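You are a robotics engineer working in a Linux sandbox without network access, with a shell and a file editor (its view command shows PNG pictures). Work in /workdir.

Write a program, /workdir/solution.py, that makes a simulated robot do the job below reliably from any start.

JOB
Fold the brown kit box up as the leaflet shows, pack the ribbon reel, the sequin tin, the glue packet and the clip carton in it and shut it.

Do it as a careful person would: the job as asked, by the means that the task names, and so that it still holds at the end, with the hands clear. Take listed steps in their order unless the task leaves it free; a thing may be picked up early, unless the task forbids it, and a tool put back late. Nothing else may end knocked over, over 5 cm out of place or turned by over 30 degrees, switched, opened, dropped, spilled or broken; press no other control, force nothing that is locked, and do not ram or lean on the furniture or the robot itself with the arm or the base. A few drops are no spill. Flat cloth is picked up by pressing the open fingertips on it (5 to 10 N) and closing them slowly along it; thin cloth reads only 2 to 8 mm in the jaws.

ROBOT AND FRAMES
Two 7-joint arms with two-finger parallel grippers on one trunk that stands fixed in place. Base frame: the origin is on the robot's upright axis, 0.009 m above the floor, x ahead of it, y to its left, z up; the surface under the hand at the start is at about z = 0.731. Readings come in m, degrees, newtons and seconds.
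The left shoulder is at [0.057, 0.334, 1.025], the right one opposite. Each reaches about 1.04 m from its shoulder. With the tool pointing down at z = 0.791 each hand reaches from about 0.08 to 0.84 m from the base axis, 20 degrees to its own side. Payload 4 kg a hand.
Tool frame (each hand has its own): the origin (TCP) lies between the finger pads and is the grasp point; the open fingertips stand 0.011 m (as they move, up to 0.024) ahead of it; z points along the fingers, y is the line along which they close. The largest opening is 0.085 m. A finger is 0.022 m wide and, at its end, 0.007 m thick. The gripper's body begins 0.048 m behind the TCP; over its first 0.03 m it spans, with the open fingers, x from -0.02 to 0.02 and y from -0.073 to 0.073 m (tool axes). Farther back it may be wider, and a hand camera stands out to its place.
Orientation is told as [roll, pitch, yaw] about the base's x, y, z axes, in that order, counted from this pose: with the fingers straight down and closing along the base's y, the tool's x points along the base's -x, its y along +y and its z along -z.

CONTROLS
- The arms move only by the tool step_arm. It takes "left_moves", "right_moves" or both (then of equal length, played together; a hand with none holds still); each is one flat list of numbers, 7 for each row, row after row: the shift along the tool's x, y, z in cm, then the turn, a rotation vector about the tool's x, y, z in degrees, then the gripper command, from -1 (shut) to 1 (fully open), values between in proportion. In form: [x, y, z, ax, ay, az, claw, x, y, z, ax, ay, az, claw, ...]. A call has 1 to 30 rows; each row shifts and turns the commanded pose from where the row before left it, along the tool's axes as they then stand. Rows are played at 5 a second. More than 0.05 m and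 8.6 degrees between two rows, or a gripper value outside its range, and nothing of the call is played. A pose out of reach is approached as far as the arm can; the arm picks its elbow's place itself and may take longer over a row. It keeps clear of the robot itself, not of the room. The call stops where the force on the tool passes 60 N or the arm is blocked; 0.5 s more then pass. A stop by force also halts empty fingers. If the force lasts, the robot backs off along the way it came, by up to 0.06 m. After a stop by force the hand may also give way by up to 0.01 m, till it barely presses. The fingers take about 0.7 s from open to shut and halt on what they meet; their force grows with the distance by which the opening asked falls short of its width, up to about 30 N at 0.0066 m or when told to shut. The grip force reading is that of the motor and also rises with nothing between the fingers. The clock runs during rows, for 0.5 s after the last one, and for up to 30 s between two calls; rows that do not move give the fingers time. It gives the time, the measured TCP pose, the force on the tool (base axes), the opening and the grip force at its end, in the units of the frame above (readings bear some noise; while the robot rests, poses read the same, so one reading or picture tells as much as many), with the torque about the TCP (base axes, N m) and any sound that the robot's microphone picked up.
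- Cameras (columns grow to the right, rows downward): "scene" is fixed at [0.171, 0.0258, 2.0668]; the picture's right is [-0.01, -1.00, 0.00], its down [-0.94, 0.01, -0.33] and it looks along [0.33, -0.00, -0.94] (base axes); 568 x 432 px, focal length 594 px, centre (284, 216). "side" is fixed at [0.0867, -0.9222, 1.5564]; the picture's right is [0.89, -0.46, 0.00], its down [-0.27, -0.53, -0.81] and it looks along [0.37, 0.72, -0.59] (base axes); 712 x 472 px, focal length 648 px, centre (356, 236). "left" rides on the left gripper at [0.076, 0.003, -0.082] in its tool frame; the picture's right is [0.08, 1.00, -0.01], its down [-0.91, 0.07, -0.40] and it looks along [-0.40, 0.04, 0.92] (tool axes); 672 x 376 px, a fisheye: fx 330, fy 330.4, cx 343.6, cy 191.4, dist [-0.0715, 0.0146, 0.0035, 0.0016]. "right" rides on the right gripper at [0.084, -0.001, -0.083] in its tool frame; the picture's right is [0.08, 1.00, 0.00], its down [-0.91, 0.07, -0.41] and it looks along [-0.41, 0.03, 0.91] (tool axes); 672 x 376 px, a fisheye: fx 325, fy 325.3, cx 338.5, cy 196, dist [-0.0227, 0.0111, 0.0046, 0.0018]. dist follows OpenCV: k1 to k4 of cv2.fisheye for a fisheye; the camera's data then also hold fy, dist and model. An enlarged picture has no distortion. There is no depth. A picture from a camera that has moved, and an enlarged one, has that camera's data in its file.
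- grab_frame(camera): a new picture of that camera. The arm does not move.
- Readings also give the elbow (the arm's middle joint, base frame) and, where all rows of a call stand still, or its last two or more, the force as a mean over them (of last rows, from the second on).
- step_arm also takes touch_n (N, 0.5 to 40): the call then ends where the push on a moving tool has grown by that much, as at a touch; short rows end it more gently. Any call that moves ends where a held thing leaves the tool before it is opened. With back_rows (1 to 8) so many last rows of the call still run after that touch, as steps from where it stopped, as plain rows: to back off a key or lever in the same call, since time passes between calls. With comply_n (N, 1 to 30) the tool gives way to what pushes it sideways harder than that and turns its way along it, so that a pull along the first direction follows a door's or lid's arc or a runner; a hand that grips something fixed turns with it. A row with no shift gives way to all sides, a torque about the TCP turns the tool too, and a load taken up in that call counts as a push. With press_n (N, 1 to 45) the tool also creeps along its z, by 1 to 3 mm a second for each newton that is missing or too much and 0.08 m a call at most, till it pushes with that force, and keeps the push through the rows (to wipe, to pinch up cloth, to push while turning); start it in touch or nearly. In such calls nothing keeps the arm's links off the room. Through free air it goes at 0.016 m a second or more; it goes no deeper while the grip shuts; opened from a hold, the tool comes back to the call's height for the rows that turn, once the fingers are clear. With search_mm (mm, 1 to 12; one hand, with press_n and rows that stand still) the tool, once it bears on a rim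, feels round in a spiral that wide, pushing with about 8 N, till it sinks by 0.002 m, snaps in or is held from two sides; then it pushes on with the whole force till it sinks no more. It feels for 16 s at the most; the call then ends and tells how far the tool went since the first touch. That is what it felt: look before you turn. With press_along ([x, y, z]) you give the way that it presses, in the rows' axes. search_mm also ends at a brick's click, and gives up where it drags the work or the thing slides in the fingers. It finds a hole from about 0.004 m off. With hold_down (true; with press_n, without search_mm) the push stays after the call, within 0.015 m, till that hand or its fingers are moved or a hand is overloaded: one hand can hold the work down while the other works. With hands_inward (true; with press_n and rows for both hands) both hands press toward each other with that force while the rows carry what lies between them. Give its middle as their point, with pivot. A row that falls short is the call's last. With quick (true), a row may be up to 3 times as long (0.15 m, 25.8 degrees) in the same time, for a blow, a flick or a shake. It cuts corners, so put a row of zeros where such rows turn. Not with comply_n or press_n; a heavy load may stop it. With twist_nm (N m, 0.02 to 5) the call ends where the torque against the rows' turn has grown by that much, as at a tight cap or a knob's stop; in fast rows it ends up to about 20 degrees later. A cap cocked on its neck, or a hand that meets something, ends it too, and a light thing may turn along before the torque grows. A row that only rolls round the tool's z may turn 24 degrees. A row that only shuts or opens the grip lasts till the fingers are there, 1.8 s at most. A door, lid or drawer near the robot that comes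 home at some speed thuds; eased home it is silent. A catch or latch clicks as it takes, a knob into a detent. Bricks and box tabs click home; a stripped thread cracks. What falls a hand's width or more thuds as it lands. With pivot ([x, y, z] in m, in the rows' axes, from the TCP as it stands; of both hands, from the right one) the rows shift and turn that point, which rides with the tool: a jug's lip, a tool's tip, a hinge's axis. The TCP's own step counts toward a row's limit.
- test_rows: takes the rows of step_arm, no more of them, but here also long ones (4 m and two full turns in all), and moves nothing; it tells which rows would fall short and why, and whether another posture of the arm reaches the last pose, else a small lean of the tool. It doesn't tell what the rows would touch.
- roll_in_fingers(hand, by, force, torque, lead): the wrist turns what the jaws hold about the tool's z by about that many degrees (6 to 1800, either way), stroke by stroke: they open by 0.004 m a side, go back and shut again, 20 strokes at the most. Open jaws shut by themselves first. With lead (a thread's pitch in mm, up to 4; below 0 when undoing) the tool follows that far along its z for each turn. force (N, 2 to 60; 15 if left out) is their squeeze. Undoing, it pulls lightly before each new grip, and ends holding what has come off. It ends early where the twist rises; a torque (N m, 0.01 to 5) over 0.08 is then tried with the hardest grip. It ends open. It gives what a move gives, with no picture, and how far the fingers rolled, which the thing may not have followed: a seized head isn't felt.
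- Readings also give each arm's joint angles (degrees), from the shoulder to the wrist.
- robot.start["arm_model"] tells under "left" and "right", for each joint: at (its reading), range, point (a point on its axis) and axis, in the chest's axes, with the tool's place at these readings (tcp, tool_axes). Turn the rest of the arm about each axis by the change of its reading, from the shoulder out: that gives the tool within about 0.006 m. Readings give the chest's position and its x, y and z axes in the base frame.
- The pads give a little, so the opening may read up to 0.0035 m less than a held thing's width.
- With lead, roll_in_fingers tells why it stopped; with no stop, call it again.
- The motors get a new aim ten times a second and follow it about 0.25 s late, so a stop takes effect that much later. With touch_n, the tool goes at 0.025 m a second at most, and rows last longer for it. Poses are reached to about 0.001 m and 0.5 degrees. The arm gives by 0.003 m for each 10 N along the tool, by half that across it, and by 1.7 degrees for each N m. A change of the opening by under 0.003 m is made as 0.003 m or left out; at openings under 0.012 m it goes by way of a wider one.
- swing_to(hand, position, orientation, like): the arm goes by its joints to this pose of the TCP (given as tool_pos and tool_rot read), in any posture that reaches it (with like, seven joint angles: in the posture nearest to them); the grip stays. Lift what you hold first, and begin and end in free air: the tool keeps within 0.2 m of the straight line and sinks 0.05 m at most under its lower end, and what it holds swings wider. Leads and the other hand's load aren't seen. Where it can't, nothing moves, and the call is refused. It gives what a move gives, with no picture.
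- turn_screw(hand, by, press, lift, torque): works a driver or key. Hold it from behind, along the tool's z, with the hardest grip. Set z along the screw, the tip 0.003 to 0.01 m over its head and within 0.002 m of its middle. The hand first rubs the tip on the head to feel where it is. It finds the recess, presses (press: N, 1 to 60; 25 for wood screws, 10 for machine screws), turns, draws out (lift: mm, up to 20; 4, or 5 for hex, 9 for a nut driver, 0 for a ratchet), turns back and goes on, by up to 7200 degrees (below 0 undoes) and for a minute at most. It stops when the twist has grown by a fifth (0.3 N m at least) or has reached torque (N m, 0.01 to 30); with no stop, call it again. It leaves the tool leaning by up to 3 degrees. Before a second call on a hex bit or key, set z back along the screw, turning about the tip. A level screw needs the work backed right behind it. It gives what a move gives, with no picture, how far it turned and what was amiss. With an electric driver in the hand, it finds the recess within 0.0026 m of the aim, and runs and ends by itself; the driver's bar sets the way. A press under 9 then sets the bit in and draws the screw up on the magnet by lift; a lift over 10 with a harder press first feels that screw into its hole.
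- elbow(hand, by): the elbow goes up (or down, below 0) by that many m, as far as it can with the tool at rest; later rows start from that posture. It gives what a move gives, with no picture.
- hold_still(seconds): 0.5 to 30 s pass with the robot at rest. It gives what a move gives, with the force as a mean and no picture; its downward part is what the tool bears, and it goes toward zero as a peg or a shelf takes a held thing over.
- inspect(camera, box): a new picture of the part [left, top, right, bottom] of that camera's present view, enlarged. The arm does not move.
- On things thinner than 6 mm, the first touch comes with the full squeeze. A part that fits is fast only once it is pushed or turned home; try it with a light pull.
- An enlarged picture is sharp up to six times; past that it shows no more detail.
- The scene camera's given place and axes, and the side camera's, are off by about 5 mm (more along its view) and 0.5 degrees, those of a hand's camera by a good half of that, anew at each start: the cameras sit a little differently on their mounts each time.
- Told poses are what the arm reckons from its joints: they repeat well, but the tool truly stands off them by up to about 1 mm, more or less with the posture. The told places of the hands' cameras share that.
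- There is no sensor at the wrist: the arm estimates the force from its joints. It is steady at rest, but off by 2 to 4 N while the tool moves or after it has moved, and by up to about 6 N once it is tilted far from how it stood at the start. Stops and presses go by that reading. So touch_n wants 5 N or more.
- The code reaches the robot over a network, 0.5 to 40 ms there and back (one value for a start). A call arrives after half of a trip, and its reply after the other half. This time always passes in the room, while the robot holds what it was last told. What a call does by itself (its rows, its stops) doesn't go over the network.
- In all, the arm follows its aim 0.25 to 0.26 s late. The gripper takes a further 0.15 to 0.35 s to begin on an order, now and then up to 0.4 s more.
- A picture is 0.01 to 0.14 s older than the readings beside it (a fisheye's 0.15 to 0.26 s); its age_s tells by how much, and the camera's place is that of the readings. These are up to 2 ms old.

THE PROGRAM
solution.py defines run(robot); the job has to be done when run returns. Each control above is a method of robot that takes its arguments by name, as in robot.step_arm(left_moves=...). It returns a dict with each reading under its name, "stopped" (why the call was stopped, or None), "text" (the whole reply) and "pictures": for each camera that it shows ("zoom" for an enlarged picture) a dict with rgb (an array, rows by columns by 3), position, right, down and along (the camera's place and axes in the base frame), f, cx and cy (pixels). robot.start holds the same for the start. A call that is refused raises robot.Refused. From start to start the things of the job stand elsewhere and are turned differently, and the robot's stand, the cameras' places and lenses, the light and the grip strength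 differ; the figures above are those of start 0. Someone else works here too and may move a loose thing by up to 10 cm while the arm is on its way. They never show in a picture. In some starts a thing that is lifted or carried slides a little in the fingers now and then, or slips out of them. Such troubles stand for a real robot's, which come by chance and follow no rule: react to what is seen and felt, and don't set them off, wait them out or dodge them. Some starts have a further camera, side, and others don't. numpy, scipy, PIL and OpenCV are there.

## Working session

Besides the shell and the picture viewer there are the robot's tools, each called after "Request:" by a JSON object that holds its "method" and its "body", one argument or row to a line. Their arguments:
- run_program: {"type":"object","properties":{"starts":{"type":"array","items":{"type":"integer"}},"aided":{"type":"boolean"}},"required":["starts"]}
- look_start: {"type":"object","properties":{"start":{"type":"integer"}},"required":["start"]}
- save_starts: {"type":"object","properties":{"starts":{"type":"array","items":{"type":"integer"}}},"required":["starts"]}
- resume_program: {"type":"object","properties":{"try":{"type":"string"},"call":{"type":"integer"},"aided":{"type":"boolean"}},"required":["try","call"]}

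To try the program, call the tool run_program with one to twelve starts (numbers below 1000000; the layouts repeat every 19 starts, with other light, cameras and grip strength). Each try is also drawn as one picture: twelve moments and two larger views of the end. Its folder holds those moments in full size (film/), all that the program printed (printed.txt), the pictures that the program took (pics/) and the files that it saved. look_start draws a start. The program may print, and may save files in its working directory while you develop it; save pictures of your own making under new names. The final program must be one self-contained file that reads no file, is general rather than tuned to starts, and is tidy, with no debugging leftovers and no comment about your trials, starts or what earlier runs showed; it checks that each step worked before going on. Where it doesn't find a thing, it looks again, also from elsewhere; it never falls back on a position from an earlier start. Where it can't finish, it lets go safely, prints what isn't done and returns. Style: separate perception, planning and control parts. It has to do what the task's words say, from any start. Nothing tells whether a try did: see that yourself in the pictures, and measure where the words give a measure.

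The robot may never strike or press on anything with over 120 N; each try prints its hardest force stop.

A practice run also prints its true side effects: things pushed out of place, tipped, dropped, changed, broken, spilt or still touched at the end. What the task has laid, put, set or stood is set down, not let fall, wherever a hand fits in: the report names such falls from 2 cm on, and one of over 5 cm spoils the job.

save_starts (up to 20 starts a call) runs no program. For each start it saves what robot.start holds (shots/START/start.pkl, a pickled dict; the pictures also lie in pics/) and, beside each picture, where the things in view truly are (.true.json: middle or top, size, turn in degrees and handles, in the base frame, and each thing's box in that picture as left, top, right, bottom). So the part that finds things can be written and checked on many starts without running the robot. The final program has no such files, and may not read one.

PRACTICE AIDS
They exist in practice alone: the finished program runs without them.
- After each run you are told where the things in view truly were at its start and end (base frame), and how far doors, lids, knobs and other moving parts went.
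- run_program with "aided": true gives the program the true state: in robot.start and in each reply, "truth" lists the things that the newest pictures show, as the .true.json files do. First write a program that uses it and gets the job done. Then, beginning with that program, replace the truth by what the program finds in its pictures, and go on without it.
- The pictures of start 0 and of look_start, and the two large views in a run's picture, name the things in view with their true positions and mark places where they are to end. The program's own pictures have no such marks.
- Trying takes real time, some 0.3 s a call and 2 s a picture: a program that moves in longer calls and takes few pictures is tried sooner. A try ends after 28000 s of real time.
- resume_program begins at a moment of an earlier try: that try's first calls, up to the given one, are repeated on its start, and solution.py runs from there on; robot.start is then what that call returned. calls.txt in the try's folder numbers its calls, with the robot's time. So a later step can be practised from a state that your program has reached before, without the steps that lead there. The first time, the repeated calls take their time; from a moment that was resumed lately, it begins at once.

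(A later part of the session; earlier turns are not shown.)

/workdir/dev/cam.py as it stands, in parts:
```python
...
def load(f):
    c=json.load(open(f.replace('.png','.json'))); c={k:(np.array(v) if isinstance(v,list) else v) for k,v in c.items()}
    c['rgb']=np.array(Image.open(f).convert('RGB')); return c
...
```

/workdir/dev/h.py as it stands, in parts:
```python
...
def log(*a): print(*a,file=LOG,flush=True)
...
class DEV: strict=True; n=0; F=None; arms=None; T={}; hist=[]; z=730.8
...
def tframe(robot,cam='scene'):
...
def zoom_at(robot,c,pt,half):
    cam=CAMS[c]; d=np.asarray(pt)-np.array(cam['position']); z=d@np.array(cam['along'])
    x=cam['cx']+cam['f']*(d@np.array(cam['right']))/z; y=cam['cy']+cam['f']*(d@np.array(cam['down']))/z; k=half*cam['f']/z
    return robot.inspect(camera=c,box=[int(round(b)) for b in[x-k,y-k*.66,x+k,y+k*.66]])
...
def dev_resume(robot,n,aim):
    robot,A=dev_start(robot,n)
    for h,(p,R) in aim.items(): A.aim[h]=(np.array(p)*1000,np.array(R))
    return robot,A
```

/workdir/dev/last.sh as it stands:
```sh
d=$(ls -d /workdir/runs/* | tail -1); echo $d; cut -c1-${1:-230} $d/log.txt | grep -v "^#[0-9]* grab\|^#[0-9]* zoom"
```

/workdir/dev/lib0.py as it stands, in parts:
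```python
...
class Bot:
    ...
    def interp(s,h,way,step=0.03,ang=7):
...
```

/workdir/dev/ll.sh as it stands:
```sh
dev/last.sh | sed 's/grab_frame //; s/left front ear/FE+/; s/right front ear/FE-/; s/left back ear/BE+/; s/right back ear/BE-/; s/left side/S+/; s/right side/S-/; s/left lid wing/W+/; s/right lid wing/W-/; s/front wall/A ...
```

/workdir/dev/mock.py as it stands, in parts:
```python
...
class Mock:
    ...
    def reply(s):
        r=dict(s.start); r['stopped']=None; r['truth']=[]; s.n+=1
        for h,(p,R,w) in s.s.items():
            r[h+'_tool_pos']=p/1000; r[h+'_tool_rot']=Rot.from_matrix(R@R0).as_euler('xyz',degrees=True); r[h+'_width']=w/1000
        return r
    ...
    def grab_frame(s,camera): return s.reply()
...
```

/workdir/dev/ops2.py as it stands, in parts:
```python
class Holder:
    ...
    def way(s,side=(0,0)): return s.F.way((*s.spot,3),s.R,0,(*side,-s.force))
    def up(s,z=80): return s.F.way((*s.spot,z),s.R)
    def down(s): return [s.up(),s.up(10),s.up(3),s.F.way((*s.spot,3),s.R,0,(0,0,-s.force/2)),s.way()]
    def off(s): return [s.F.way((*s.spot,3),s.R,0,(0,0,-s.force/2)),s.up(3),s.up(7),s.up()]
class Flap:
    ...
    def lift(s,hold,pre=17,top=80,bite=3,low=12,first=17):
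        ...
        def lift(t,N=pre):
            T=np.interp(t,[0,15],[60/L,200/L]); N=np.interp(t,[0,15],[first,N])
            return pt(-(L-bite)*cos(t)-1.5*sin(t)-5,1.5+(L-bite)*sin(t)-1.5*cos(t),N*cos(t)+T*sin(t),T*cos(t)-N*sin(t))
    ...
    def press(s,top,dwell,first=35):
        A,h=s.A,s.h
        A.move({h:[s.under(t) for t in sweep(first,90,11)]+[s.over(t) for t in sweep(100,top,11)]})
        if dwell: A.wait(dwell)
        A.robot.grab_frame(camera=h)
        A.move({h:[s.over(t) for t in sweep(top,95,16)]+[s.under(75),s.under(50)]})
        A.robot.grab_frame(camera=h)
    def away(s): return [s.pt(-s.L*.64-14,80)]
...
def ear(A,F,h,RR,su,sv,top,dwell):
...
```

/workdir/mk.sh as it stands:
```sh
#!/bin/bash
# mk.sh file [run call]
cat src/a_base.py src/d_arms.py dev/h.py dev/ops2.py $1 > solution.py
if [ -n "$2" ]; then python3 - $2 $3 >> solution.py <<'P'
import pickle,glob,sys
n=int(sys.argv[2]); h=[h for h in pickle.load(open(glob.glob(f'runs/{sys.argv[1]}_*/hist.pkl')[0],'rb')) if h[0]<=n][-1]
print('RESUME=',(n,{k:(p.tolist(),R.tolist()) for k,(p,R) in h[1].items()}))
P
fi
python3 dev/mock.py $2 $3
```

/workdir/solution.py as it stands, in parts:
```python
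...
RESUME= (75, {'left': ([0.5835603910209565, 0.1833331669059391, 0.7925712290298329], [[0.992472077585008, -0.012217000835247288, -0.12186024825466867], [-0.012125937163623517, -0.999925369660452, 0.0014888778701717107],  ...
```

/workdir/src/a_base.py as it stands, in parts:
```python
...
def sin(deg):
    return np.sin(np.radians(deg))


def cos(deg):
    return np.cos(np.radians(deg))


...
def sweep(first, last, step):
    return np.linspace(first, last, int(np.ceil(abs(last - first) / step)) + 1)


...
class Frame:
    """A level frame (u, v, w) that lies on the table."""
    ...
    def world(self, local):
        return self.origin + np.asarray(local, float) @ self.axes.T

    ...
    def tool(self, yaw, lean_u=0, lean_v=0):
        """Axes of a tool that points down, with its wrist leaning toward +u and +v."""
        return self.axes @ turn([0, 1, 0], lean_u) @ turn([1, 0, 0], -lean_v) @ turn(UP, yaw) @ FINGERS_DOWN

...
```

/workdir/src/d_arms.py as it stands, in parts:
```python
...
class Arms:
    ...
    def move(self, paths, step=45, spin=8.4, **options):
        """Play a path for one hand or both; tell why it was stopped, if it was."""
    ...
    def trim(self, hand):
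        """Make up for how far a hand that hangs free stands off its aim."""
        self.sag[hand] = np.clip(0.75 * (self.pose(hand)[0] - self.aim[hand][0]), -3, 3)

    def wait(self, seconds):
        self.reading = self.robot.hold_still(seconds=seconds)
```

View /workdir/runs/029_start0/film.png

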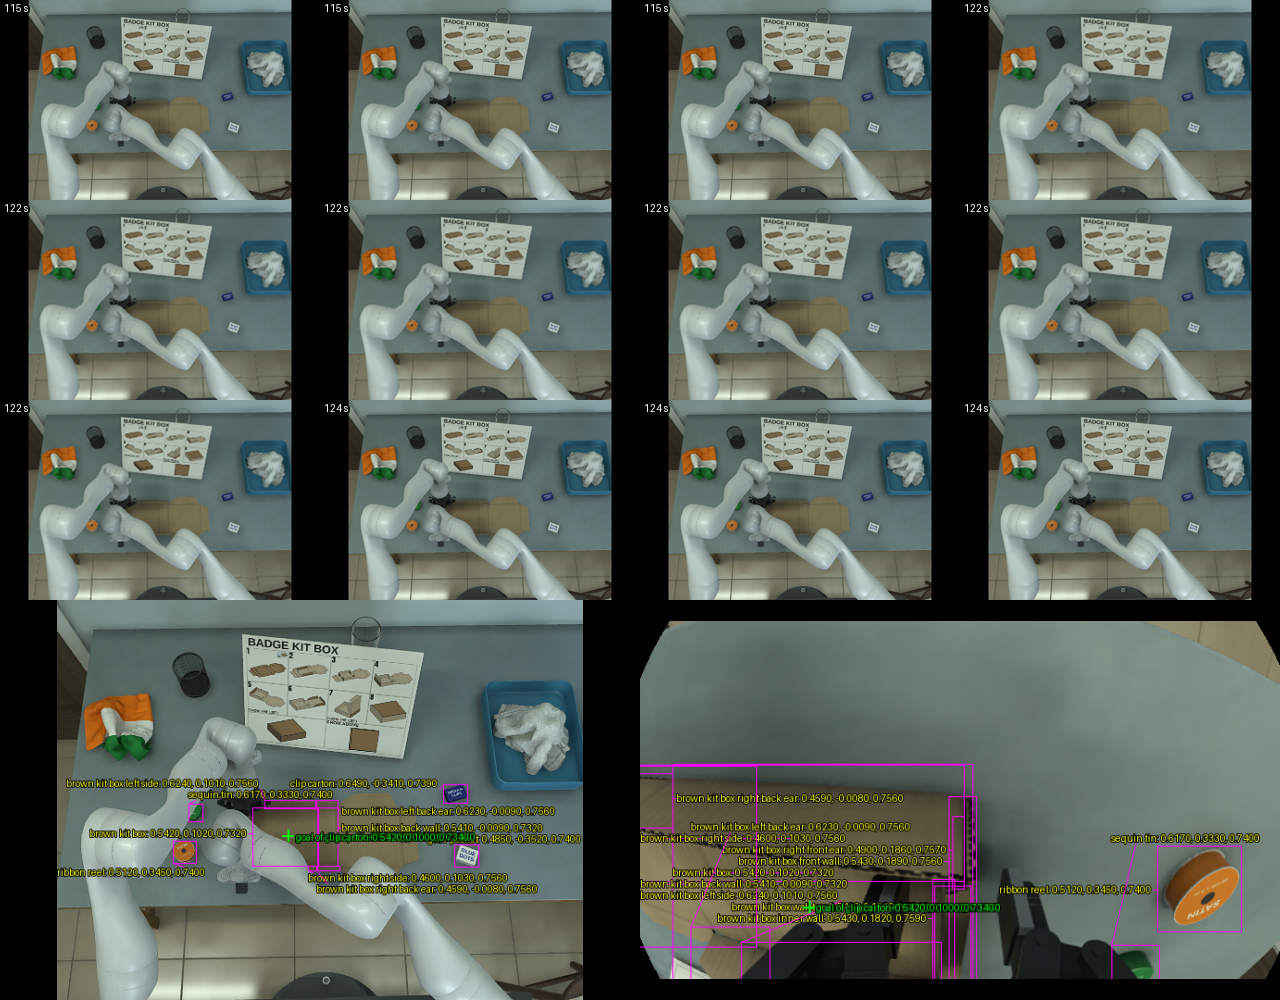

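```bash
cd /workdir && ls pics runs/002_start0/pics runs/003_start0/pics; cat dev/zm.py dev/cam.py mont.py; cat runs/021_start0/log.txt | cut -c1-220
```

```text
pics:
a.png
b.png
m0.png
m1.png

runs/002_start0/pics:
000_left.json
000_left.png
000_right.json
000_right.png
000_scene.json
000_scene.png
000_side.json
000_side.png
001_zoom.json
001_zoom.png
002_zoom.json
002_zoom.png
003_zoom.json
003_zoom.png
004_zoom.json
004_zoom.png
005_zoom.json
005_zoom.png
006_zoom.json
006_zoom.png
007_zoom.json
007_zoom.png
008_zoom.json
008_zoom.png
009_zoom.json
009_zoom.png
010_zoom.json
010_zoom.png

runs/003_start0/pics:
000_left.json
000_left.png
000_right.json
000_right.png
000_scene.json
000_scene.png
000_side.json
000_side.png
002_zoom.json
002_zoom.png
003_zoom.json
003_zoom.png
022_zoom.json
022_zoom.png
026_zoom.json
026_zoom.png
029_zoom.json
029_zoom.png
031_zoom.json
031_zoom.png
034_zoom.json
034_zoom.png
import sys,glob
from PIL import Image
# usage: zm.py pattern cols scale [l t r b] [slice]
d=sorted(glob.glob('/workdir/runs/*'))[-1]
pat=sys.argv[1]
fs=sorted(glob.glob(pat if '/' in pat else d+'/pics/'+pat+'.png')); fs=[f for f in fs if '/000_' not in f]
cols=int(sys.argv[2]); sc=float(sys.argv[3]); rest=sys.argv[4:]
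if len(rest) in(1,5): fs=eval('fs['+rest[-1]+']') if ',' not in rest[-1] else [fs[int(i)] for i in rest[-1].split(',') if i]
ims=[Image.open(f).convert('RGB') for f in fs]
if len(rest)>=4: ims=[i.crop(tuple(map(int,rest[:4]))) for i in ims]
ims=[i.resize((int(i.width*sc),int(i.height*sc)),Image.LANCZOS) for i in ims]
w=max(i.width for i in ims);h=max(i.height for i in ims)
W=Image.new('RGB',(w*min(cols,len(ims)),h*((len(ims)+cols-1)//cols)))
for k,i in enumerate(ims): W.paste(i,(w*(k%cols),h*(k//cols)))
W.save('/workdir/pics/a.png'); print([f.split('/')[-1][:-4] for f in fs])
import numpy as np, json, cv2
from PIL import Image
def load(f):
    c=json.load(open(f.replace('.png','.json'))); c={k:(np.array(v) if isinstance(v,list) else v) for k,v in c.items()}
    c['rgb']=np.array(Image.open(f).convert('RGB')); return c
def project(c,P):
    d=np.asarray(P)-c['position']; x,y,z=d@c['right'],d@c['down'],d@c['along']
    if c.get('model')=='fisheye':
        r=np.hypot(x,y)+1e-12; t=np.arctan2(r,z); k=c['dist']; td=t*(1+k[0]*t**2+k[1]*t**4+k[2]*t**6+k[3]*t**8)
        return np.stack([c['cx']+c['f']*td*x/r,c['cy']+c['fy']*td*y/r],-1)
    return np.stack([c['cx']+c['f']*x/z,c['cy']+c.get('fy',c['f'])*y/z],-1)
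import sys
from PIL import Image
def mont(files,out,cols=3,scale=1.0):
    ims=[Image.open(f).convert('RGB') for f in files]
    if scale!=1: ims=[i.resize((int(i.width*scale),int(i.height*scale)),Image.LANCZOS) for i in ims]
    w=max(i.width for i in ims);h=max(i.height for i in ims)
    rows=(len(ims)+cols-1)//cols
    W=Image.new('RGB',(w*min(cols,len(ims)),h*rows))
    for k,i in enumerate(ims): W.paste(i,(w*(k%cols),h*(k//cols)))
    W.save(out)
if __name__=='__main__':
    mont(sys.argv[4:],sys.argv[1],int(sys.argv[2]),float(sys.argv[3]))
#7 run |l -140.8,99.7,80.7 |r -0.1,-29.2,2.8 e=5.1,5.1,20.5 f=1.8,1.4,-31.6 
#8 lift |l -141.3,20.1,4.7 
#9 lift |l -132.8,21.4,-0.2 e=-12.2,0.3,-0.7 f=15.2,1.4,-4.0 |r -0.0,-29.2,2.9 e=15.0,2.8,23.2 f=-7.7,0.1,-30.6 
#10 lift |l -99.0,21.8,45.2 e=-4.3,-0.4,5.1 f=7.6,-0.3,-12.7 |r 0.1,-29.2,2.9 e=8.5,4.3,21.5 f=-0.8,-1.1,-30.5 
#11 lift |l -148.9,20.3,12.3 |r 0.1,-29.1,2.8 e=5.3,5.2,20.5 f=3.1,0.2,-30.8 
#12 press |l -67.6,20.1,24.8 e=-0.9,-0.4,1.2 f=1.4,2.3,-3.5 
#13 press |l -67.4,20.2,24.7 |r 0.3,-29.0,2.8 e=5.5,5.3,20.5 f=2.7,0.0,-30.8 
#14 press grab_frame left T: right side=130.7
#15 press |l -125.6,19.5,21.9 
#16 press grab_frame left T: right side=75.7
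#17 run |l 120.0,131.0,78.4 
#18 lift |l 140.6,20.4,2.2 
#19 lift |l 133.5,21.7,0.3 e=16.1,3.7,10.6 f=-24.3,-0.0,-6.2 |r -0.2,-29.5,2.8 e=-4.8,7.1,18.0 f=12.7,-0.8,-30.5 
#20 lift |l 96.9,21.7,46.0 e=9.0,1.3,13.5 f=-11.4,-0.6,-13.2 |r -0.5,-29.5,2.8 e=1.7,5.5,19.7 f=5.6,-0.9,-30.3 
#21 lift |l 150.4,21.1,13.9 e=1.3,1.3,0.9 f=-1.5,-0.3,-1.1 |r -0.4,-29.5,2.8 e=4.8,4.8,20.5 f=2.1,-0.3,-31.0 
#22 press |l 67.5,20.1,24.5 e=1.7,0.4,1.5 f=-6.8,0.2,-1.7 
#23 press |l 67.1,20.2,24.2 e=1.3,0.4,1.2 f=-6.3,-0.0,-1.5 |r -0.4,-29.5,2.8 e=4.8,4.8,20.5 f=2.2,-0.7,-31.3 
#24 press grab_frame left T: left side=132.3, right side=75.6
#25 press |l 125.5,21.3,22.4 e=-0.7,1.5,-0.8 f=0.1,-0.4,1.0 
#26 press grab_frame left T: left side=76.6, right side=75.6
#27 run |l 119.8,129.7,79.7 
   frame 539.1,100.8,-0.2 7
#28 ear |l 123.8,119.6,10.4 e=-0.5,1.3,-0.6 f=-2.6,0.7,0.9 
#29 ear |l 54.6,55.0,9.3 e=0.3,1.7,0.9 f=-0.2,-3.1,-3.3 
#30 ear grab_frame left T: left front ear=160.6, left side=89.9, right side=75.6
#31 ear |l 57.2,112.8,78.3 e=-0.7,0.7,-2.1 f=-1.3,-0.0,1.1 
#32 ear grab_frame left T: left front ear=82.4, left side=76.1, right side=75.6
#33 run |l -0.5,139.5,79.2 e=-0.8,0.4,-1.2 f=-2.3,1.3,0.9 
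#34 ear |l -124.7,118.3,11.0 
#35 ear |l -53.7,56.3,8.9 e=-0.4,2.5,1.3 f=-3.0,-4.1,-1.9 
#36 ear grab_frame left T: left front ear=82.4, left side=76.1, right front ear=164.8, right side=91.1
#37 ear |l -57.2,113.0,80.2 
#38 ear grab_frame left T: left front ear=82.4, left side=76.1, right front ear=84.7, right side=75.1
#39 run |l -0.5,190.2,89.2 
#40 run inspect side T: left front ear=82.4, left side=76.1, right front ear=84.7, right side=75.1
   frame 540.2,100.7,-0.7 6
#41 lift |l -0.4,199.3,3.2 
#42 lift |l -1.4,193.0,-0.1 e=-0.3,10.9,3.6 f=-0.6,-15.3,-8.3 |r 0.6,-29.3,3.0 e=6.5,1.0,20.0 f=2.2,5.4,-31.3 
#43 lift |l -1.3,116.3,92.1 |r 0.7,-29.3,3.1 e=6.1,3.2,20.5 f=2.1,2.6,-31.8 
#44 lift |l -0.9,207.9,24.7 e=-1.6,1.2,-0.6 f=-1.9,-0.0,-0.2 |r 0.7,-29.3,3.0 e=5.8,4.7,20.7 f=0.8,-1.0,-30.3 
#45 run grab_frame left T: inner wall=-1.6, left front ear=82.4, left side=76.1, right front ear=84.7, right side=75.1, wall top=2.8
#46 roll |l -0.7,168.5,70.0 e=-1.4,1.0,-0.0 f=-1.8,1.9,-0.4 w=34.7 
#47 roll grab_frame left T: inner wall=-1.6, left front ear=82.4, left side=76.1, right front ear=84.7, right side=75.1, wall top=2.8
#48 roll |l -1.1,100.5,78.9 e=-1.1,1.2,-1.1 f=-2.4,-1.1,0.2 w=34.7 
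#49 roll grab_frame left T: inner wall=-1.6, left front ear=82.4, left side=76.1, right front ear=84.7, right side=75.1, wall top=2.8
#50 roll |l -1.1,78.2,70.0 e=-0.6,1.2,-1.3 f=-2.4,-2.0,0.0 w=34.7 
#51 roll grab_frame left T: inner wall=-1.6, left front ear=82.4, left side=76.1, right front ear=84.7, right side=75.1, wall top=2.8
#52 roll |l -1.6,72.9,52.7 w=34.7 
#53 roll grab_frame left T: inner wall=-1.6, left front ear=82.4, left side=76.1, right front ear=84.7, right side=75.1, wall top=2.8
#54 roll |l -1.9,73.0,37.1 e=-1.3,0.9,-0.7 f=-2.5,-0.5,-0.1 w=34.7 
#55 roll grab_frame left T: inner wall=-1.6, left front ear=82.4, left side=76.1, right front ear=84.7, right side=75.1, wall top=2.8
#56 roll |l -1.0,72.9,22.8 w=34.7 
#57 roll grab_frame left T: inner wall=-1.6, left front ear=82.4, left side=76.1, right front ear=84.7, right side=75.1, wall top=2.8
#58 roll |l -0.3,80.3,24.6 w=17.5 
#59 roll grab_frame left T: inner wall=-1.6, left front ear=82.4, left side=76.1, right front ear=84.7, right side=75.1, wall top=2.8
#60 roll |l -0.5,81.4,24.8 w=13.7 
#61 roll grab_frame left T: inner wall=-1.6, left front ear=82.4, left side=76.1, right front ear=84.7, right side=75.1, wall top=2.8
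#62 roll |l -0.0,83.3,24.7 w=6.6 
#63 roll grab_frame left T: inner wall=-1.6, left front ear=82.4, left side=76.1, right front ear=84.7, right side=75.1, wall top=2.8
#64 roll |l -0.4,83.3,24.3 w=21.8 
#65 roll grab_frame left T: inner wall=-1.6, left front ear=82.4, left side=76.1, right front ear=84.7, right side=75.1, wall top=2.8
```

```bash
cd /workdir && python3 dev/zm.py 'runs/002_start0/pics/*zoom.png' 4 0.5
```

```text
['001_zoom', '002_zoom', '003_zoom', '004_zoom', '005_zoom', '006_zoom', '007_zoom', '008_zoom', '009_zoom', '010_zoom']
```

View /workdir/pics/a.png

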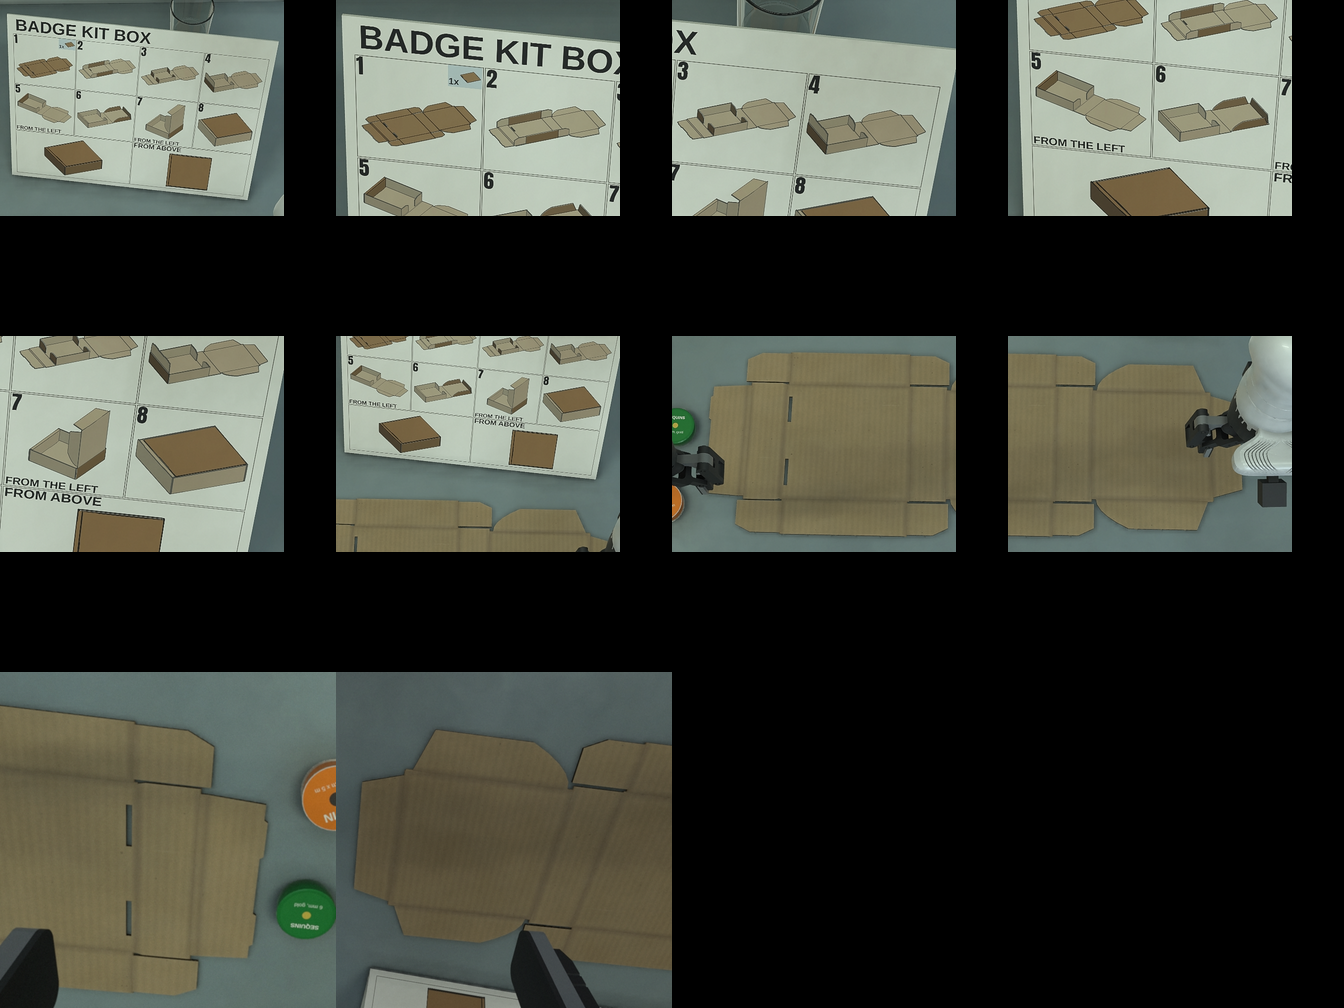

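```bash
cd /workdir && cat > dev/e7.py <<'E'
def run(robot):
    robot,A=dev_resume(robot,*RESUME); F=DEV.F=Frame(542,102,730.8,-1)
    look=lambda: robot.grab_frame(camera='left')
    R=F.tool(0,-8); RL=F.tool(180)
    def txt(): log([l for l in A.reading['text'].split('\n') if not l.startswith(('left','right','chest','time'))])
    A.move({'right':[F.way((-46,83,90),R,40),F.way((-45,-130,110),F.tool(0)),F.way((0,-130,110),F.tool(-130)),F.way((0,-130,110),F.tool(-270))]})
    A.move({'left':[F.way((0,78,65),RL)]}); A.trim('left'); look()
    for f in (12,25,40):
        A.move({'left':[F.way((0,78,52),RL,0,(0,0,-f))]},step=10); txt(); look()
    A.wait(6); txt(); look()
    A.move({'left':[F.way((0,78,52),RL),F.way((0,78,90),RL)]}); look()
    F=tframe(robot,None)
    hold=Holder(A,F,'left',(0,10),F.tool(270,0,10),20)
    A.move({'left':hold.down()})
    RR=F.tool(-270)
    ear(A,F,'right',RR,1,-1,160,0)
    A.move({'right':[F.way((0,-140,80),RR)]})
    ear(A,F,'right',RR,-1,-1,160,0)
    A.move({'right':[F.way((-140,-260,80),RR)],'left':hold.off()})
    hold=Holder(A,F,'left',(0,-200),F.tool(270,0,22))
    A.move({'left':[hold.up(110)]+hold.down()})
    F=tframe(robot,'right')
E
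./mk.sh dev/e7.py 029 88
```

```text
mock ok: calls 29 time 42
```

Request:
{"method": "resume_program", "body": {
  "try": "029_start0",
  "call": 88,
  "aided": true
}}

```text
start 0: the program ran to its end; ended at 171 s after 29 calls; force stops 0; side effects: kit box lid is still touched; picture: runs/030_start0/film.png
truly, at the start (base frame, m): brown kit box middle [0.594, 0.102, 0.732], turned 177.0 degrees; ribbon reel middle [0.512, 0.345, 0.74], turned -66.0 degrees; brown kit box inside top [0.594, 0.1, 0.734], turned 177.0 degrees; sequin tin middle [0.617, 0.333, 0.74], turned -93.0 degrees; glue packet middle [0.485, -0.352, 0.74], turned -113.0 degrees; clip carton middle [0.649, -0.341, 0.739], turned -75.0 degrees; brown kit box lid flap middle [0.58, -0.215, 0.732], turned to 0.0 degrees (shut 90.0, open 0.0); brown kit box right lid wing middle [0.489, -0.113, 0.732], turned to 0.0 degrees (shut 90.0, open 0.0); brown kit box lid middle [0.585, -0.114, 0.732], turned to 0.0 degrees (shut 90.0, open 0.0); brown kit box right front ear middle [0.494, 0.219, 0.732], turned to -0.0 degrees (shut 90.0, open 0.0); brown kit box left lid wing middle [0.68, -0.121, 0.732], turned to 0.0 degrees (shut 90.0, open 0.0); brown kit box right back ear middle [0.484, -0.003, 0.732], turned to 0.0 degrees (shut 90.0, open 0.0); brown kit box inner wall middle [0.602, 0.267, 0.732], turned to 0.0 degrees (shut 90.0, open 0.0); brown kit box wall top middle [0.6, 0.24, 0.732], turned to -0.0 degrees (shut 90.0, open 0.0); brown kit box back wall middle [0.589, -0.009, 0.732], turned to -0.0 degrees (shut 90.0, open 0.0); brown kit box front wall middle [0.599, 0.213, 0.732], turned to -0.0 degrees (shut 90.0, open 0.0)
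truly, at the end (base frame, m): brown kit box middle [0.543, 0.101, 0.732], turned 180.0 degrees; ribbon reel middle [0.512, 0.345, 0.74], turned -66.0 degrees; brown kit box inside top [0.543, 0.099, 0.734], turned 180.0 degrees; sequin tin middle [0.617, 0.333, 0.74], turned -93.0 degrees; glue packet middle [0.485, -0.352, 0.74], turned -113.0 degrees; clip carton middle [0.649, -0.341, 0.739], turned -75.0 degrees; brown kit box lid middle [0.542, -0.115, 0.732], turned to 0.0 degrees (shut 90.0, open 0.0); brown kit box back wall middle [0.542, -0.01, 0.732], turned to -0.0 degrees (shut 90.0, open 0.0); brown kit box right lid wing middle [0.446, -0.118, 0.732], turned to 0.1 degrees (shut 90.0, open 0.0); brown kit box left lid wing middle [0.637, -0.119, 0.732], turned to 0.1 degrees (shut 90.0, open 0.0); brown kit box right back ear middle [0.488, 0.017, 0.756], turned to 86.6 degrees (shut 90.0, open 0.0); brown kit box left back ear middle [0.597, 0.014, 0.756], turned to 81.9 degrees (shut 90.0, open 0.0); brown kit box lid flap middle [0.541, -0.216, 0.732], turned to 0.2 degrees (shut 90.0, open 0.0); brown kit box right side middle [0.462, 0.102, 0.756], turned to 90.7 degrees (shut 90.0, open 0.0); brown kit box left side middle [0.625, 0.1, 0.756], turned to 90.1 degrees (shut 90.0, open 0.0); brown kit box inner wall middle [0.544, 0.181, 0.756], turned to 88.4 degrees (shut 90.0, open 0.0)
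truly, parts that move: brown kit box lid flap turns from 90 (shut) to 0 (open) degrees: 0 at the start, 0 to 0.2 on the way, 0.2 at the end; brown kit box right lid wing turns from 90 (shut) to 0 (open) degrees: 0 at the start, 0 to 0.1 on the way, 0.1 at the end; brown kit box lid turns from 90 (shut) to 0 (open) degrees: 0 at the start, 0 to 0 on the way, 0 at the end; brown kit box right front ear turns from 90 (shut) to 0 (open) degrees: -0 at the start, -0 to 90.1 on the way, 89.6 at the end; brown kit box left lid wing turns from 90 (shut) to 0 (open) degrees: 0 at the start, 0 to 0.1 on the way, 0.1 at the end; brown kit box right back ear turns from 90 (shut) to 0 (open) degrees: 0 at the start, 0 to 162.4 on the way, 86.6 at the end; brown kit box inner wall turns from 90 (shut) to 0 (open) degrees: 0 at the start, 0 to 120.6 on the way, 88.4 at the end; brown kit box wall top turns from 90 (shut) to 0 (open) degrees: -0 at the start, -0 to 92.3 on the way, 90.8 at the end
```

```bash
cd /workdir && dev/ll.sh
```

```text
/workdir/runs/030_start0
#89 run |r -0.2,-129.9,109.7 
#90 run |r -0.5,-129.0,109.9 
#91 run |l 0.0,78.3,64.8 
#92 <lambda> left T: A=89.8, C=108.1, FE+=89.6, S+=88.4, FE-=89.6, S-=88.4, B=70.6
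#93 run |l -2.0,79.0,52.1 e=1.2,0.3,5.9 f=1.2,-0.3,-14.2 
[]
#94 <lambda> left T: A=90.3, C=105.0, FE+=90.1, S+=88.5, FE-=90.1, S-=88.5, B=73.8
#95 run |l -1.9,78.5,51.5 e=4.4,-1.0,11.6 f=-0.9,0.3,-22.8  SOUND click, click
['heard: click, click']
#96 <lambda> left T: A=90.5, C=98.6, FE+=90.1, S+=88.9, FE-=90.1, S-=88.9, B=80.4
#97 run |l -1.8,78.3,50.6 e=7.9,-2.4,18.1 f=-3.5,1.3,-31.7 
[]
#98 <lambda> left T: A=90.5, C=93.5, FE+=89.9, S+=89.1, FE-=89.9, S-=89.1, B=87.1
#99 run 
[]
#100 <lambda> left T: A=90.4, C=88.3, FE+=89.9, S+=89.5, FE-=89.9, S-=89.5, B=92.3
#101 run |l 0.2,77.9,89.8 
#102 <lambda> left T: A=89.4, C=88.3, S+=89.5, FE-=89.6, S-=89.5, B=90.8
   frame 542.2,101.7,-0.6 6
#103 run |l -0.0,10.7,4.2 e=4.5,-1.3,11.8 f=1.2,0.1,-22.4 
#104 ear |r 123.4,-116.9,9.7 e=-0.6,1.5,-0.3 f=-0.3,-0.6,0.6 
#105 ear |r 53.4,-54.9,8.5 
#106 ear right T: A=89.4, C=88.3, BE+=160.0, S+=90.1, S-=89.5, B=90.8
#107 ear |r 57.7,-113.8,79.0 
#108 ear right T: A=89.4, C=88.3, BE+=81.9, S+=90.1, S-=89.5, B=90.8
#109 run |r 0.4,-140.1,80.1 
#110 ear |r -123.3,-119.0,10.8 
#111 ear |r -54.2,-54.2,8.3 
#112 ear right T: A=89.4, C=88.4, BE+=81.9, S+=90.1, BE-=162.4, S-=90.7, B=90.8
#113 ear |r -57.5,-113.7,80.4 
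#114 ear right T: A=89.4, C=88.4, BE+=81.9, S+=90.1, BE-=86.6, S-=90.7, B=90.8
#115 run |l 0.7,9.9,79.3 |r -140.0,-260.4,79.0 
#116 run |l 1.0,-201.4,6.6 e=6.1,-5.6,25.5 f=3.4,-4.9,-35.2 
#117 run right T: C=88.4, BE+=81.9, S+=90.1, BE-=86.6, S-=90.7
   frame 543.4,100.7,-0.4 8
```

```bash
cd /workdir && python3 -c "
import pickle
h=pickle.load(open('runs/030_start0/hist.pkl','rb'))
print([ {k:v for k,v in r.items() if 'hear' in k or 'sound' in k} for n,a,r in h if n==95])"
cat > dev/e8.py <<'E'
def run(robot):
    robot,A=dev_resume(robot,*RESUME); F=DEV.F=Frame(543.4,100.7,730.8,-0.4)
    look=lambda: robot.grab_frame(camera='right')
    hold=Holder(A,Frame(542.2,101.7,730.8,-0.6),'left',(0,-200),F.tool(270,0,22),24)
    RR=F.tool(-270)
    near=Flap(A,F,'right',RR,(-76.5,-245),(1,0),39.8); far=Flap(A,F,'right',RR,(76.5,-245),(-1,0),39.8)
    near.lift(hold); near.press(150,5)
    A.move({'right':near.away()+[F.way((-100,-320,80),RR),F.way((120,-320,80),RR)]})
    far.F=F=tframe(robot,None)
    far.lift(hold); far.press(150,5)
    F=tframe(robot,None)
    flap=Flap(A,F,'right',F.tool(-180),(0,-296.7),(0,1),38.3)
    A.move({'right':far.away()+[F.way((100,-340,80),RR)]})
    flap.lift(hold); flap.press(160,5)
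    A.move({'right':flap.away(),'left':hold.off()})
    hold=Holder(A,F,'left',(0,10),F.tool(270,0,20),15)
    A.move({'left':[F.way((0,-200,110),hold.R),hold.up(110)]+hold.down()})
    F=tframe(robot,'right')
    zoom_at(robot,'side',F.world((0,-120,40)),260)
E
./mk.sh dev/e8.py 030 117
```

```text
[{'heard': 'click, click'}]
call 25 press:249 clearance 6.4 link1 link2 12 reach 512
call 28 press:252 clearance 6.4 link1 link2 0 reach 512
mock ok: calls 33 time 60
```

Request:
{"method": "resume_program", "body": {
  "try": "030_start0",
  "call": 117,
  "aided": true
}}

```text
start 0: the program ran to its end; ended at 235 s after 33 calls; force stops 0; side effects: kit box is still touched; picture: runs/031_start0/film.png
truly, at the start (base frame, m): brown kit box middle [0.594, 0.102, 0.732], turned 177.0 degrees; ribbon reel middle [0.512, 0.345, 0.74], turned -66.0 degrees; brown kit box inside top [0.594, 0.1, 0.734], turned 177.0 degrees; sequin tin middle [0.617, 0.333, 0.74], turned -93.0 degrees; glue packet middle [0.485, -0.352, 0.74], turned -113.0 degrees; clip carton middle [0.649, -0.341, 0.739], turned -75.0 degrees; brown kit box lid flap middle [0.58, -0.215, 0.732], turned to 0.0 degrees (shut 90.0, open 0.0); brown kit box right lid wing middle [0.489, -0.113, 0.732], turned to 0.0 degrees (shut 90.0, open 0.0); brown kit box lid middle [0.585, -0.114, 0.732], turned to 0.0 degrees (shut 90.0, open 0.0); brown kit box right front ear middle [0.494, 0.219, 0.732], turned to -0.0 degrees (shut 90.0, open 0.0); brown kit box left lid wing middle [0.68, -0.121, 0.732], turned to 0.0 degrees (shut 90.0, open 0.0); brown kit box right back ear middle [0.484, -0.003, 0.732], turned to 0.0 degrees (shut 90.0, open 0.0); brown kit box inner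 wall middle [0.602, 0.267, 0.732], turned to 0.0 degrees (shut 90.0, open 0.0); brown kit box wall top middle [0.6, 0.24, 0.732], turned to -0.0 degrees (shut 90.0, open 0.0); brown kit box back wall middle [0.589, -0.009, 0.732], turned to -0.0 degrees (shut 90.0, open 0.0); brown kit box front wall middle [0.599, 0.213, 0.732], turned to -0.0 degrees (shut 90.0, open 0.0)
truly, at the end (base frame, m): brown kit box middle [0.543, 0.101, 0.732], turned 180.0 degrees; ribbon reel middle [0.512, 0.345, 0.74], turned -66.0 degrees; brown kit box inside top [0.543, 0.1, 0.734], turned 180.0 degrees; sequin tin middle [0.617, 0.333, 0.74], turned -93.0 degrees; glue packet middle [0.485, -0.352, 0.74], turned -113.0 degrees; clip carton middle [0.649, -0.341, 0.739], turned -75.0 degrees; brown kit box inner wall middle [0.544, 0.181, 0.756], turned to 88.4 degrees (shut 90.0, open 0.0); brown kit box wall top middle [0.544, 0.185, 0.78], turned to 90.7 degrees (shut 90.0, open 0.0); brown kit box front wall middle [0.544, 0.188, 0.756], turned to 89.4 degrees (shut 90.0, open 0.0); brown kit box right side middle [0.462, 0.102, 0.756], turned to 90.7 degrees (shut 90.0, open 0.0); brown kit box right front ear middle [0.492, 0.185, 0.756], turned to 89.6 degrees (shut 90.0, open 0.0); brown kit box left side middle [0.625, 0.101, 0.756], turned to 90.1 degrees (shut 90.0, open 0.0); brown kit box left front ear middle [0.596, 0.184, 0.756], turned to 89.6 degrees (shut 90.0, open 0.0); brown kit box lid flap middle [0.542, -0.194, 0.752], turned to 95.6 degrees (shut 90.0, open 0.0); brown kit box right back ear middle [0.489, 0.017, 0.756], turned to 86.5 degrees (shut 90.0, open 0.0); brown kit box left back ear middle [0.598, 0.014, 0.756], turned to 81.9 degrees (shut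 90.0, open 0.0)
truly, parts that move: brown kit box lid flap turns from 90 (shut) to 0 (open) degrees: 0 at the start, 0 to 163 on the way, 95.6 at the end; brown kit box right lid wing turns from 90 (shut) to 0 (open) degrees: 0 at the start, 0 to 146.4 on the way, 85.5 at the end; brown kit box lid turns from 90 (shut) to 0 (open) degrees: 0 at the start, 0 to 0.1 on the way, 0 at the end; brown kit box right front ear turns from 90 (shut) to 0 (open) degrees: -0 at the start, -0 to 90.1 on the way, 89.6 at the end; brown kit box left lid wing turns from 90 (shut) to 0 (open) degrees: 0 at the start, 0 to 149.9 on the way, 87.5 at the end; brown kit box right back ear turns from 90 (shut) to 0 (open) degrees: 0 at the start, 0 to 162.4 on the way, 86.5 at the end; brown kit box inner wall turns from 90 (shut) to 0 (open) degrees: 0 at the start, 0 to 108.1 on the way, 88.4 at the end; brown kit box wall top turns from 90 (shut) to 0 (open) degrees: -0 at the start, -0 to 92.3 on the way, 90.7 at the end
```

```bash
cd /workdir && sed -i 's/$/ | sed "s\/A=8[89].., \/\/; s\/C=8[89].., \/\/; s\/, B=9[01]..\/\/"/' dev/ll.sh && dev/ll.sh; python3 dev/zm.py '*zoom' 1 1
```

```text
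/workdir/runs/031_start0
#118 lift |r -128.2,-245.2,4.1 
#119 lift |l -0.7,-200.6,6.7 e=15.5,-2.9,25.1 f=-7.1,-4.6,-31.5 |r -121.4,-245.2,-0.5 e=-12.9,0.6,-1.5 f=20.3,0.0,-4.1 
#120 lift |l -0.2,-200.3,6.7 e=9.2,-4.3,23.4 f=-1.2,-3.2,-30.4 |r -91.9,-245.9,37.3 e=-3.7,0.9,3.8 f=9.3,-1.2,-11.6 
#121 lift |l -0.2,-200.3,6.7 e=6.0,-5.1,22.6 f=3.5,-3.7,-30.9 |r -136.7,-244.5,12.0 
#122 press |r -58.8,-244.7,17.1 e=-2.7,0.6,0.7 f=5.3,-1.1,-1.2 
#123 press 
#124 press right T: BE+=81.9, S+=90.1, BE-=86.6, W-=146.4, S-=90.7
#125 press |r -116.0,-244.1,15.4 
#126 press right T: BE+=81.9, S+=90.1, BE-=86.6, W-=85.5, S-=90.7
#127 run |r 120.5,-319.9,78.0 e=0.7,-0.0,-1.9 f=1.5,-0.1,0.1 
   frame 543.3,100.7,-0.1 8
#128 lift |r 128.3,-244.1,2.7 
#129 lift |l -1.0,-200.2,6.6 e=-3.7,-7.4,20.0 f=14.1,-4.1,-32.9 |r 120.0,-245.0,-0.4 e=15.3,-1.0,9.7 f=-22.6,1.3,-7.4 
#130 lift |l -1.1,-200.2,6.6 e=2.9,-5.8,21.7 f=6.9,-3.9,-32.6 |r 89.1,-245.0,38.0 e=8.5,0.9,12.5 f=-9.6,-0.6,-15.0 
#131 lift |l -1.1,-200.3,6.6 e=6.1,-5.1,22.5 f=2.2,-3.1,-30.5 |r 137.0,-244.6,12.1 
#132 press |r 56.7,-245.7,16.6 e=3.0,0.0,1.3 f=-5.1,-0.5,-1.7 
#133 press 
#134 press right T: BE+=81.9, W+=149.9, S+=90.1, BE-=86.6, W-=85.5, S-=90.7
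#135 press |r 116.5,-244.8,15.7 e=0.5,0.7,-1.7 f=0.9,-0.5,0.5 
#136 press right T: BE+=81.9, W+=87.5, S+=90.1, BE-=86.6, W-=85.5, S-=90.7
   frame 543.4,100.7,-0.2 8
#137 run |r 100.8,-339.2,79.5 e=0.9,1.2,-1.4 f=-1.3,-0.6,0.3 
#138 lift |r 0.9,-346.5,2.8 e=1.0,0.9,-2.1 f=1.3,-0.6,0.8 
#139 lift |l -0.5,-200.5,6.4 e=9.0,5.4,20.3 f=3.2,-17.1,-31.1 |r -1.3,-341.3,-0.2 e=1.8,-17.4,1.5 f=2.8,24.2,-8.8 
#140 lift |l -0.5,-200.4,6.4 e=7.2,-1.7,21.7 f=4.2,-8.7,-31.6 |r -1.2,-307.2,38.3 e=3.6,-2.5,7.7 f=1.4,4.8,-18.0 
#141 lift |l -0.6,-200.5,6.6 e=6.3,-5.2,22.5 f=2.6,-3.6,-30.3 |r -0.0,-354.6,11.3 e=0.8,1.0,-2.3 f=1.4,-0.4,1.0 
#142 press |r -0.5,-273.5,10.5 e=1.6,1.7,-1.4 f=-0.3,1.3,-2.9 
#143 press 
#144 press right T: BE+=81.9, W+=87.5, S+=90.1, flap=163.0, BE-=86.6, W-=85.5, S-=90.7
#145 press |r -0.2,-334.2,14.4 e=0.6,1.8,-2.5 f=0.2,-1.3,0.4 
#146 press right T: BE+=81.9, W+=87.5, S+=90.1, flap=95.7, BE-=86.6, W-=85.5, S-=90.7
#147 run |l -1.5,-199.1,78.1 e=1.2,-0.2,-1.9 f=-0.5,-1.9,2.0 |r 0.6,-334.9,79.1 e=1.4,0.9,-2.5 f=-0.1,-0.7,-0.3 
#148 run |l -0.3,10.4,6.0 e=3.1,-1.1,11.1 f=0.6,-0.5,-21.2 
#149 run right T: BE+=81.9, FE+=89.6, S+=90.1, flap=95.6, BE-=86.5, FE-=89.6, S-=90.7
   frame 543.4,101.4,-0.4 4
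#150 run inspect side T: BE+=81.9, FE+=89.6, S+=90.1, flap=95.6, BE-=86.5, FE-=89.6, S-=90.7
['189_zoom']
```

View /workdir/pics/a.png

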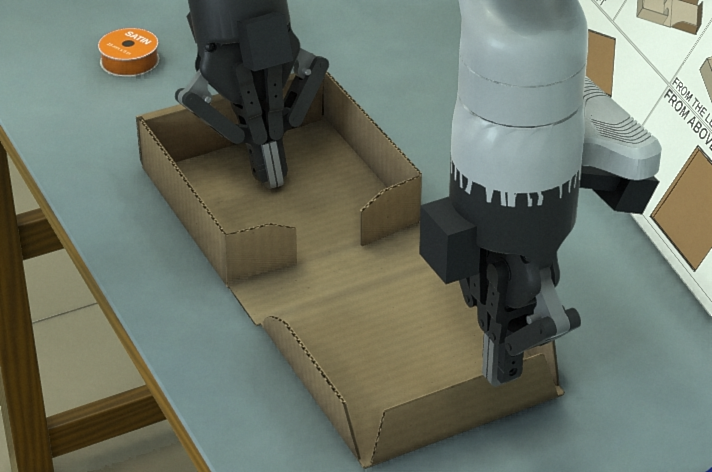

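```bash
cd /workdir && cat >> dev/ops2.py <<'E'
TIP=np.array([(sx*x,sy*y,z) for x,y,z in((10,5,0),(11,7,-2),(7.5,13,-7)) for sx in(1,-1) for sy in(1,-1)],float)
def touch(F,P,n,R,force=0,drag=(0,0,0)):
    n=np.asarray(n,float); V=TIP@(F.axes.T@R).T; d=V@n; w=np.exp(-(d-d.min())/1.0); c=w@V/w.sum(); c+=n*(d.min()-c@n)
    return F.way(np.asarray(P)-c,R,0,-n*force+np.asarray(drag))
def raise_back(A,F,look):
    h='right'; l=22; R=F.tool(-180,0,-l)
    def edge(a,N,gap=0):
        d=np.interp(a,[0,10,30],[0,2,16]); t=np.interp(d,[2,7],[5,13])
        e=np.array([-86.5-211*cos(a)-1.5*sin(a),1.5+211*sin(a)])-d*np.array([-sin(l),cos(l)])-(t+gap)*np.array([cos(l),sin(l)])
        return F.way((0,e[0],max(e[1],2)),R,0,(0,N*cos(a)+sin(a),cos(a)-N*sin(a)))
    A.move({h:[F.way((0,-320,60),R),F.way((0,-320,8),R)]}); A.trim(h)
    A.move({h:[edge(0,0,8),edge(0,6)]}); look()
    A.move({h:[edge(a,np.interp(a,[10,30],[6,0])) for a in sweep(0,15,3)]}); look()
    A.move({h:[edge(a,np.interp(a,[10,30],[6,0])) for a in sweep(18,45,4)]}); look()
    A.move({h:[edge(a,0) for a in sweep(50,85,5)]}); look()
    A.move({h:[edge(a,0) for a in sweep(88,98,3)]}); A.wait(5); look()
    A.move({h:[edge(a,0) for a in sweep(92,42,7)]}); look()
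E
cat > dev/e9.py <<'E'
def run(robot):
    robot,A=dev_resume(robot,*RESUME); F=DEV.F=Frame(543.4,101.2,730.8,-0.4)
    look=lambda: robot.grab_frame(camera='side')
    raise_back(A,F,look)
    hold=Holder(A,F,'left',(0,10),F.tool(270,0,20),15); RL=F.tool(270,0,10)
    R=F.tool(-270,0,-25)
    A.move({'left':hold.off()+[F.way((0,93,80),RL),F.way((0,93,55),RL),F.way((0,93,51),RL,0,(0,0,-12))],'right':[F.way((0,-260,150),R)]})
    def lid(K,L,r=140,f=1.2,drag=0):
        t=K+L; P=np.array([0,-86.5-48*cos(K)-r*cos(t),1.5+48*sin(K)+r*sin(t)]); n=np.array([0,-sin(t),-cos(t)])
        return touch(F,P+1.5*n,n,R,f,(0,drag,0))
    A.move({'right':[lid(K,5,150) for K in sweep(45,90,7)]}); look()
    for Ls in((10,18,26,34),(40,46,52),(58,64,70),(75,80),(85,90)):
        A.move({'right':[lid(90,L,np.interp(L,[0,60],[150,125])) for L in Ls]}); look()
    A.move({'right':[lid(90,91,125,6,2)]}); A.wait(8); look()
    A.move({'right':[lid(90,88,125,0),lid(90,80,125,0),lid(90,40,125,0)]}); look()
    A.wait(5)
    zoom_at(robot,'side',F.world((0,0,40)),200)
E
./mk.sh dev/e9.py 031 150
```

```text
mock ok: calls 34 time 42
```

Request:
{"method": "resume_program", "body": {
  "try": "031_start0",
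  "call": 150,
  "aided": true
}}

```text
start 0: the program ran to its end; ended at 282 s after 34 calls; force stops 0; side effects: kit box roll is still touched; picture: runs/032_start0/film.png
truly, at the start (base frame, m): brown kit box middle [0.594, 0.102, 0.732], turned 177.0 degrees; ribbon reel middle [0.512, 0.345, 0.74], turned -66.0 degrees; brown kit box inside top [0.594, 0.1, 0.734], turned 177.0 degrees; sequin tin middle [0.617, 0.333, 0.74], turned -93.0 degrees; glue packet middle [0.485, -0.352, 0.74], turned -113.0 degrees; clip carton middle [0.649, -0.341, 0.739], turned -75.0 degrees; brown kit box lid flap middle [0.58, -0.215, 0.732], turned to 0.0 degrees (shut 90.0, open 0.0); brown kit box right lid wing middle [0.489, -0.113, 0.732], turned to 0.0 degrees (shut 90.0, open 0.0); brown kit box lid middle [0.585, -0.114, 0.732], turned to 0.0 degrees (shut 90.0, open 0.0); brown kit box right front ear middle [0.494, 0.219, 0.732], turned to -0.0 degrees (shut 90.0, open 0.0); brown kit box left lid wing middle [0.68, -0.121, 0.732], turned to 0.0 degrees (shut 90.0, open 0.0); brown kit box right back ear middle [0.484, -0.003, 0.732], turned to 0.0 degrees (shut 90.0, open 0.0); brown kit box inner wall middle [0.602, 0.267, 0.732], turned to 0.0 degrees (shut 90.0, open 0.0); brown kit box wall top middle [0.6, 0.24, 0.732], turned to -0.0 degrees (shut 90.0, open 0.0); brown kit box back wall middle [0.589, -0.009, 0.732], turned to -0.0 degrees (shut 90.0, open 0.0); brown kit box front wall middle [0.599, 0.213, 0.732], turned to -0.0 degrees (shut 90.0, open 0.0)
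truly, at the end (base frame, m): brown kit box middle [0.543, 0.101, 0.732], turned 180.0 degrees; ribbon reel middle [0.512, 0.345, 0.74], turned -66.0 degrees; brown kit box inside top [0.543, 0.1, 0.734], turned 180.0 degrees; sequin tin middle [0.617, 0.333, 0.74], turned -93.0 degrees; glue packet middle [0.485, -0.352, 0.74], turned -113.0 degrees; clip carton middle [0.649, -0.341, 0.739], turned -75.0 degrees; brown kit box wall top middle [0.544, 0.185, 0.78], turned to 90.7 degrees (shut 90.0, open 0.0); brown kit box front wall middle [0.544, 0.188, 0.756], turned to 89.4 degrees (shut 90.0, open 0.0); brown kit box inner wall middle [0.544, 0.181, 0.756], turned to 88.4 degrees (shut 90.0, open 0.0); brown kit box left front ear middle [0.596, 0.185, 0.756], turned to 89.6 degrees (shut 90.0, open 0.0); brown kit box right side middle [0.462, 0.102, 0.756], turned to 90.7 degrees (shut 90.0, open 0.0); brown kit box left side middle [0.625, 0.101, 0.756], turned to 90.0 degrees (shut 90.0, open 0.0); brown kit box right back ear middle [0.489, 0.017, 0.756], turned to 86.5 degrees (shut 90.0, open 0.0); brown kit box left back ear middle [0.598, 0.014, 0.756], turned to 81.9 degrees (shut 90.0, open 0.0); brown kit box back wall middle [0.543, -0.009, 0.732], turned to -0.0 degrees (shut 90.0, open 0.0); brown kit box lid middle [0.543, -0.115, 0.732], turned to 0.0 degrees (shut 90.0, open 0.0)
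truly, parts that move: brown kit box lid flap turns from 90 (shut) to 0 (open) degrees: 0 at the start, 0 to 163 on the way, 95.6 at the end; brown kit box right lid wing turns from 90 (shut) to 0 (open) degrees: 0 at the start, 0 to 146.4 on the way, 85.5 at the end; brown kit box lid turns from 90 (shut) to 0 (open) degrees: 0 at the start, -0.1 to 0.1 on the way, 0 at the end; brown kit box right front ear turns from 90 (shut) to 0 (open) degrees: -0 at the start, -0 to -0 on the way, -0 at the end; brown kit box left lid wing turns from 90 (shut) to 0 (open) degrees: 0 at the start, 0 to 149.9 on the way, 87.5 at the end; brown kit box right back ear turns from 90 (shut) to 0 (open) degrees: 0 at the start, 0 to 86.6 on the way, 86.5 at the end; brown kit box inner wall turns from 90 (shut) to 0 (open) degrees: 0 at the start, 0 to 88.4 on the way, 88.4 at the end; brown kit box wall top turns from 90 (shut) to 0 (open) degrees: -0 at the start, -0 to 90.8 on the way, 90.7 at the end
```

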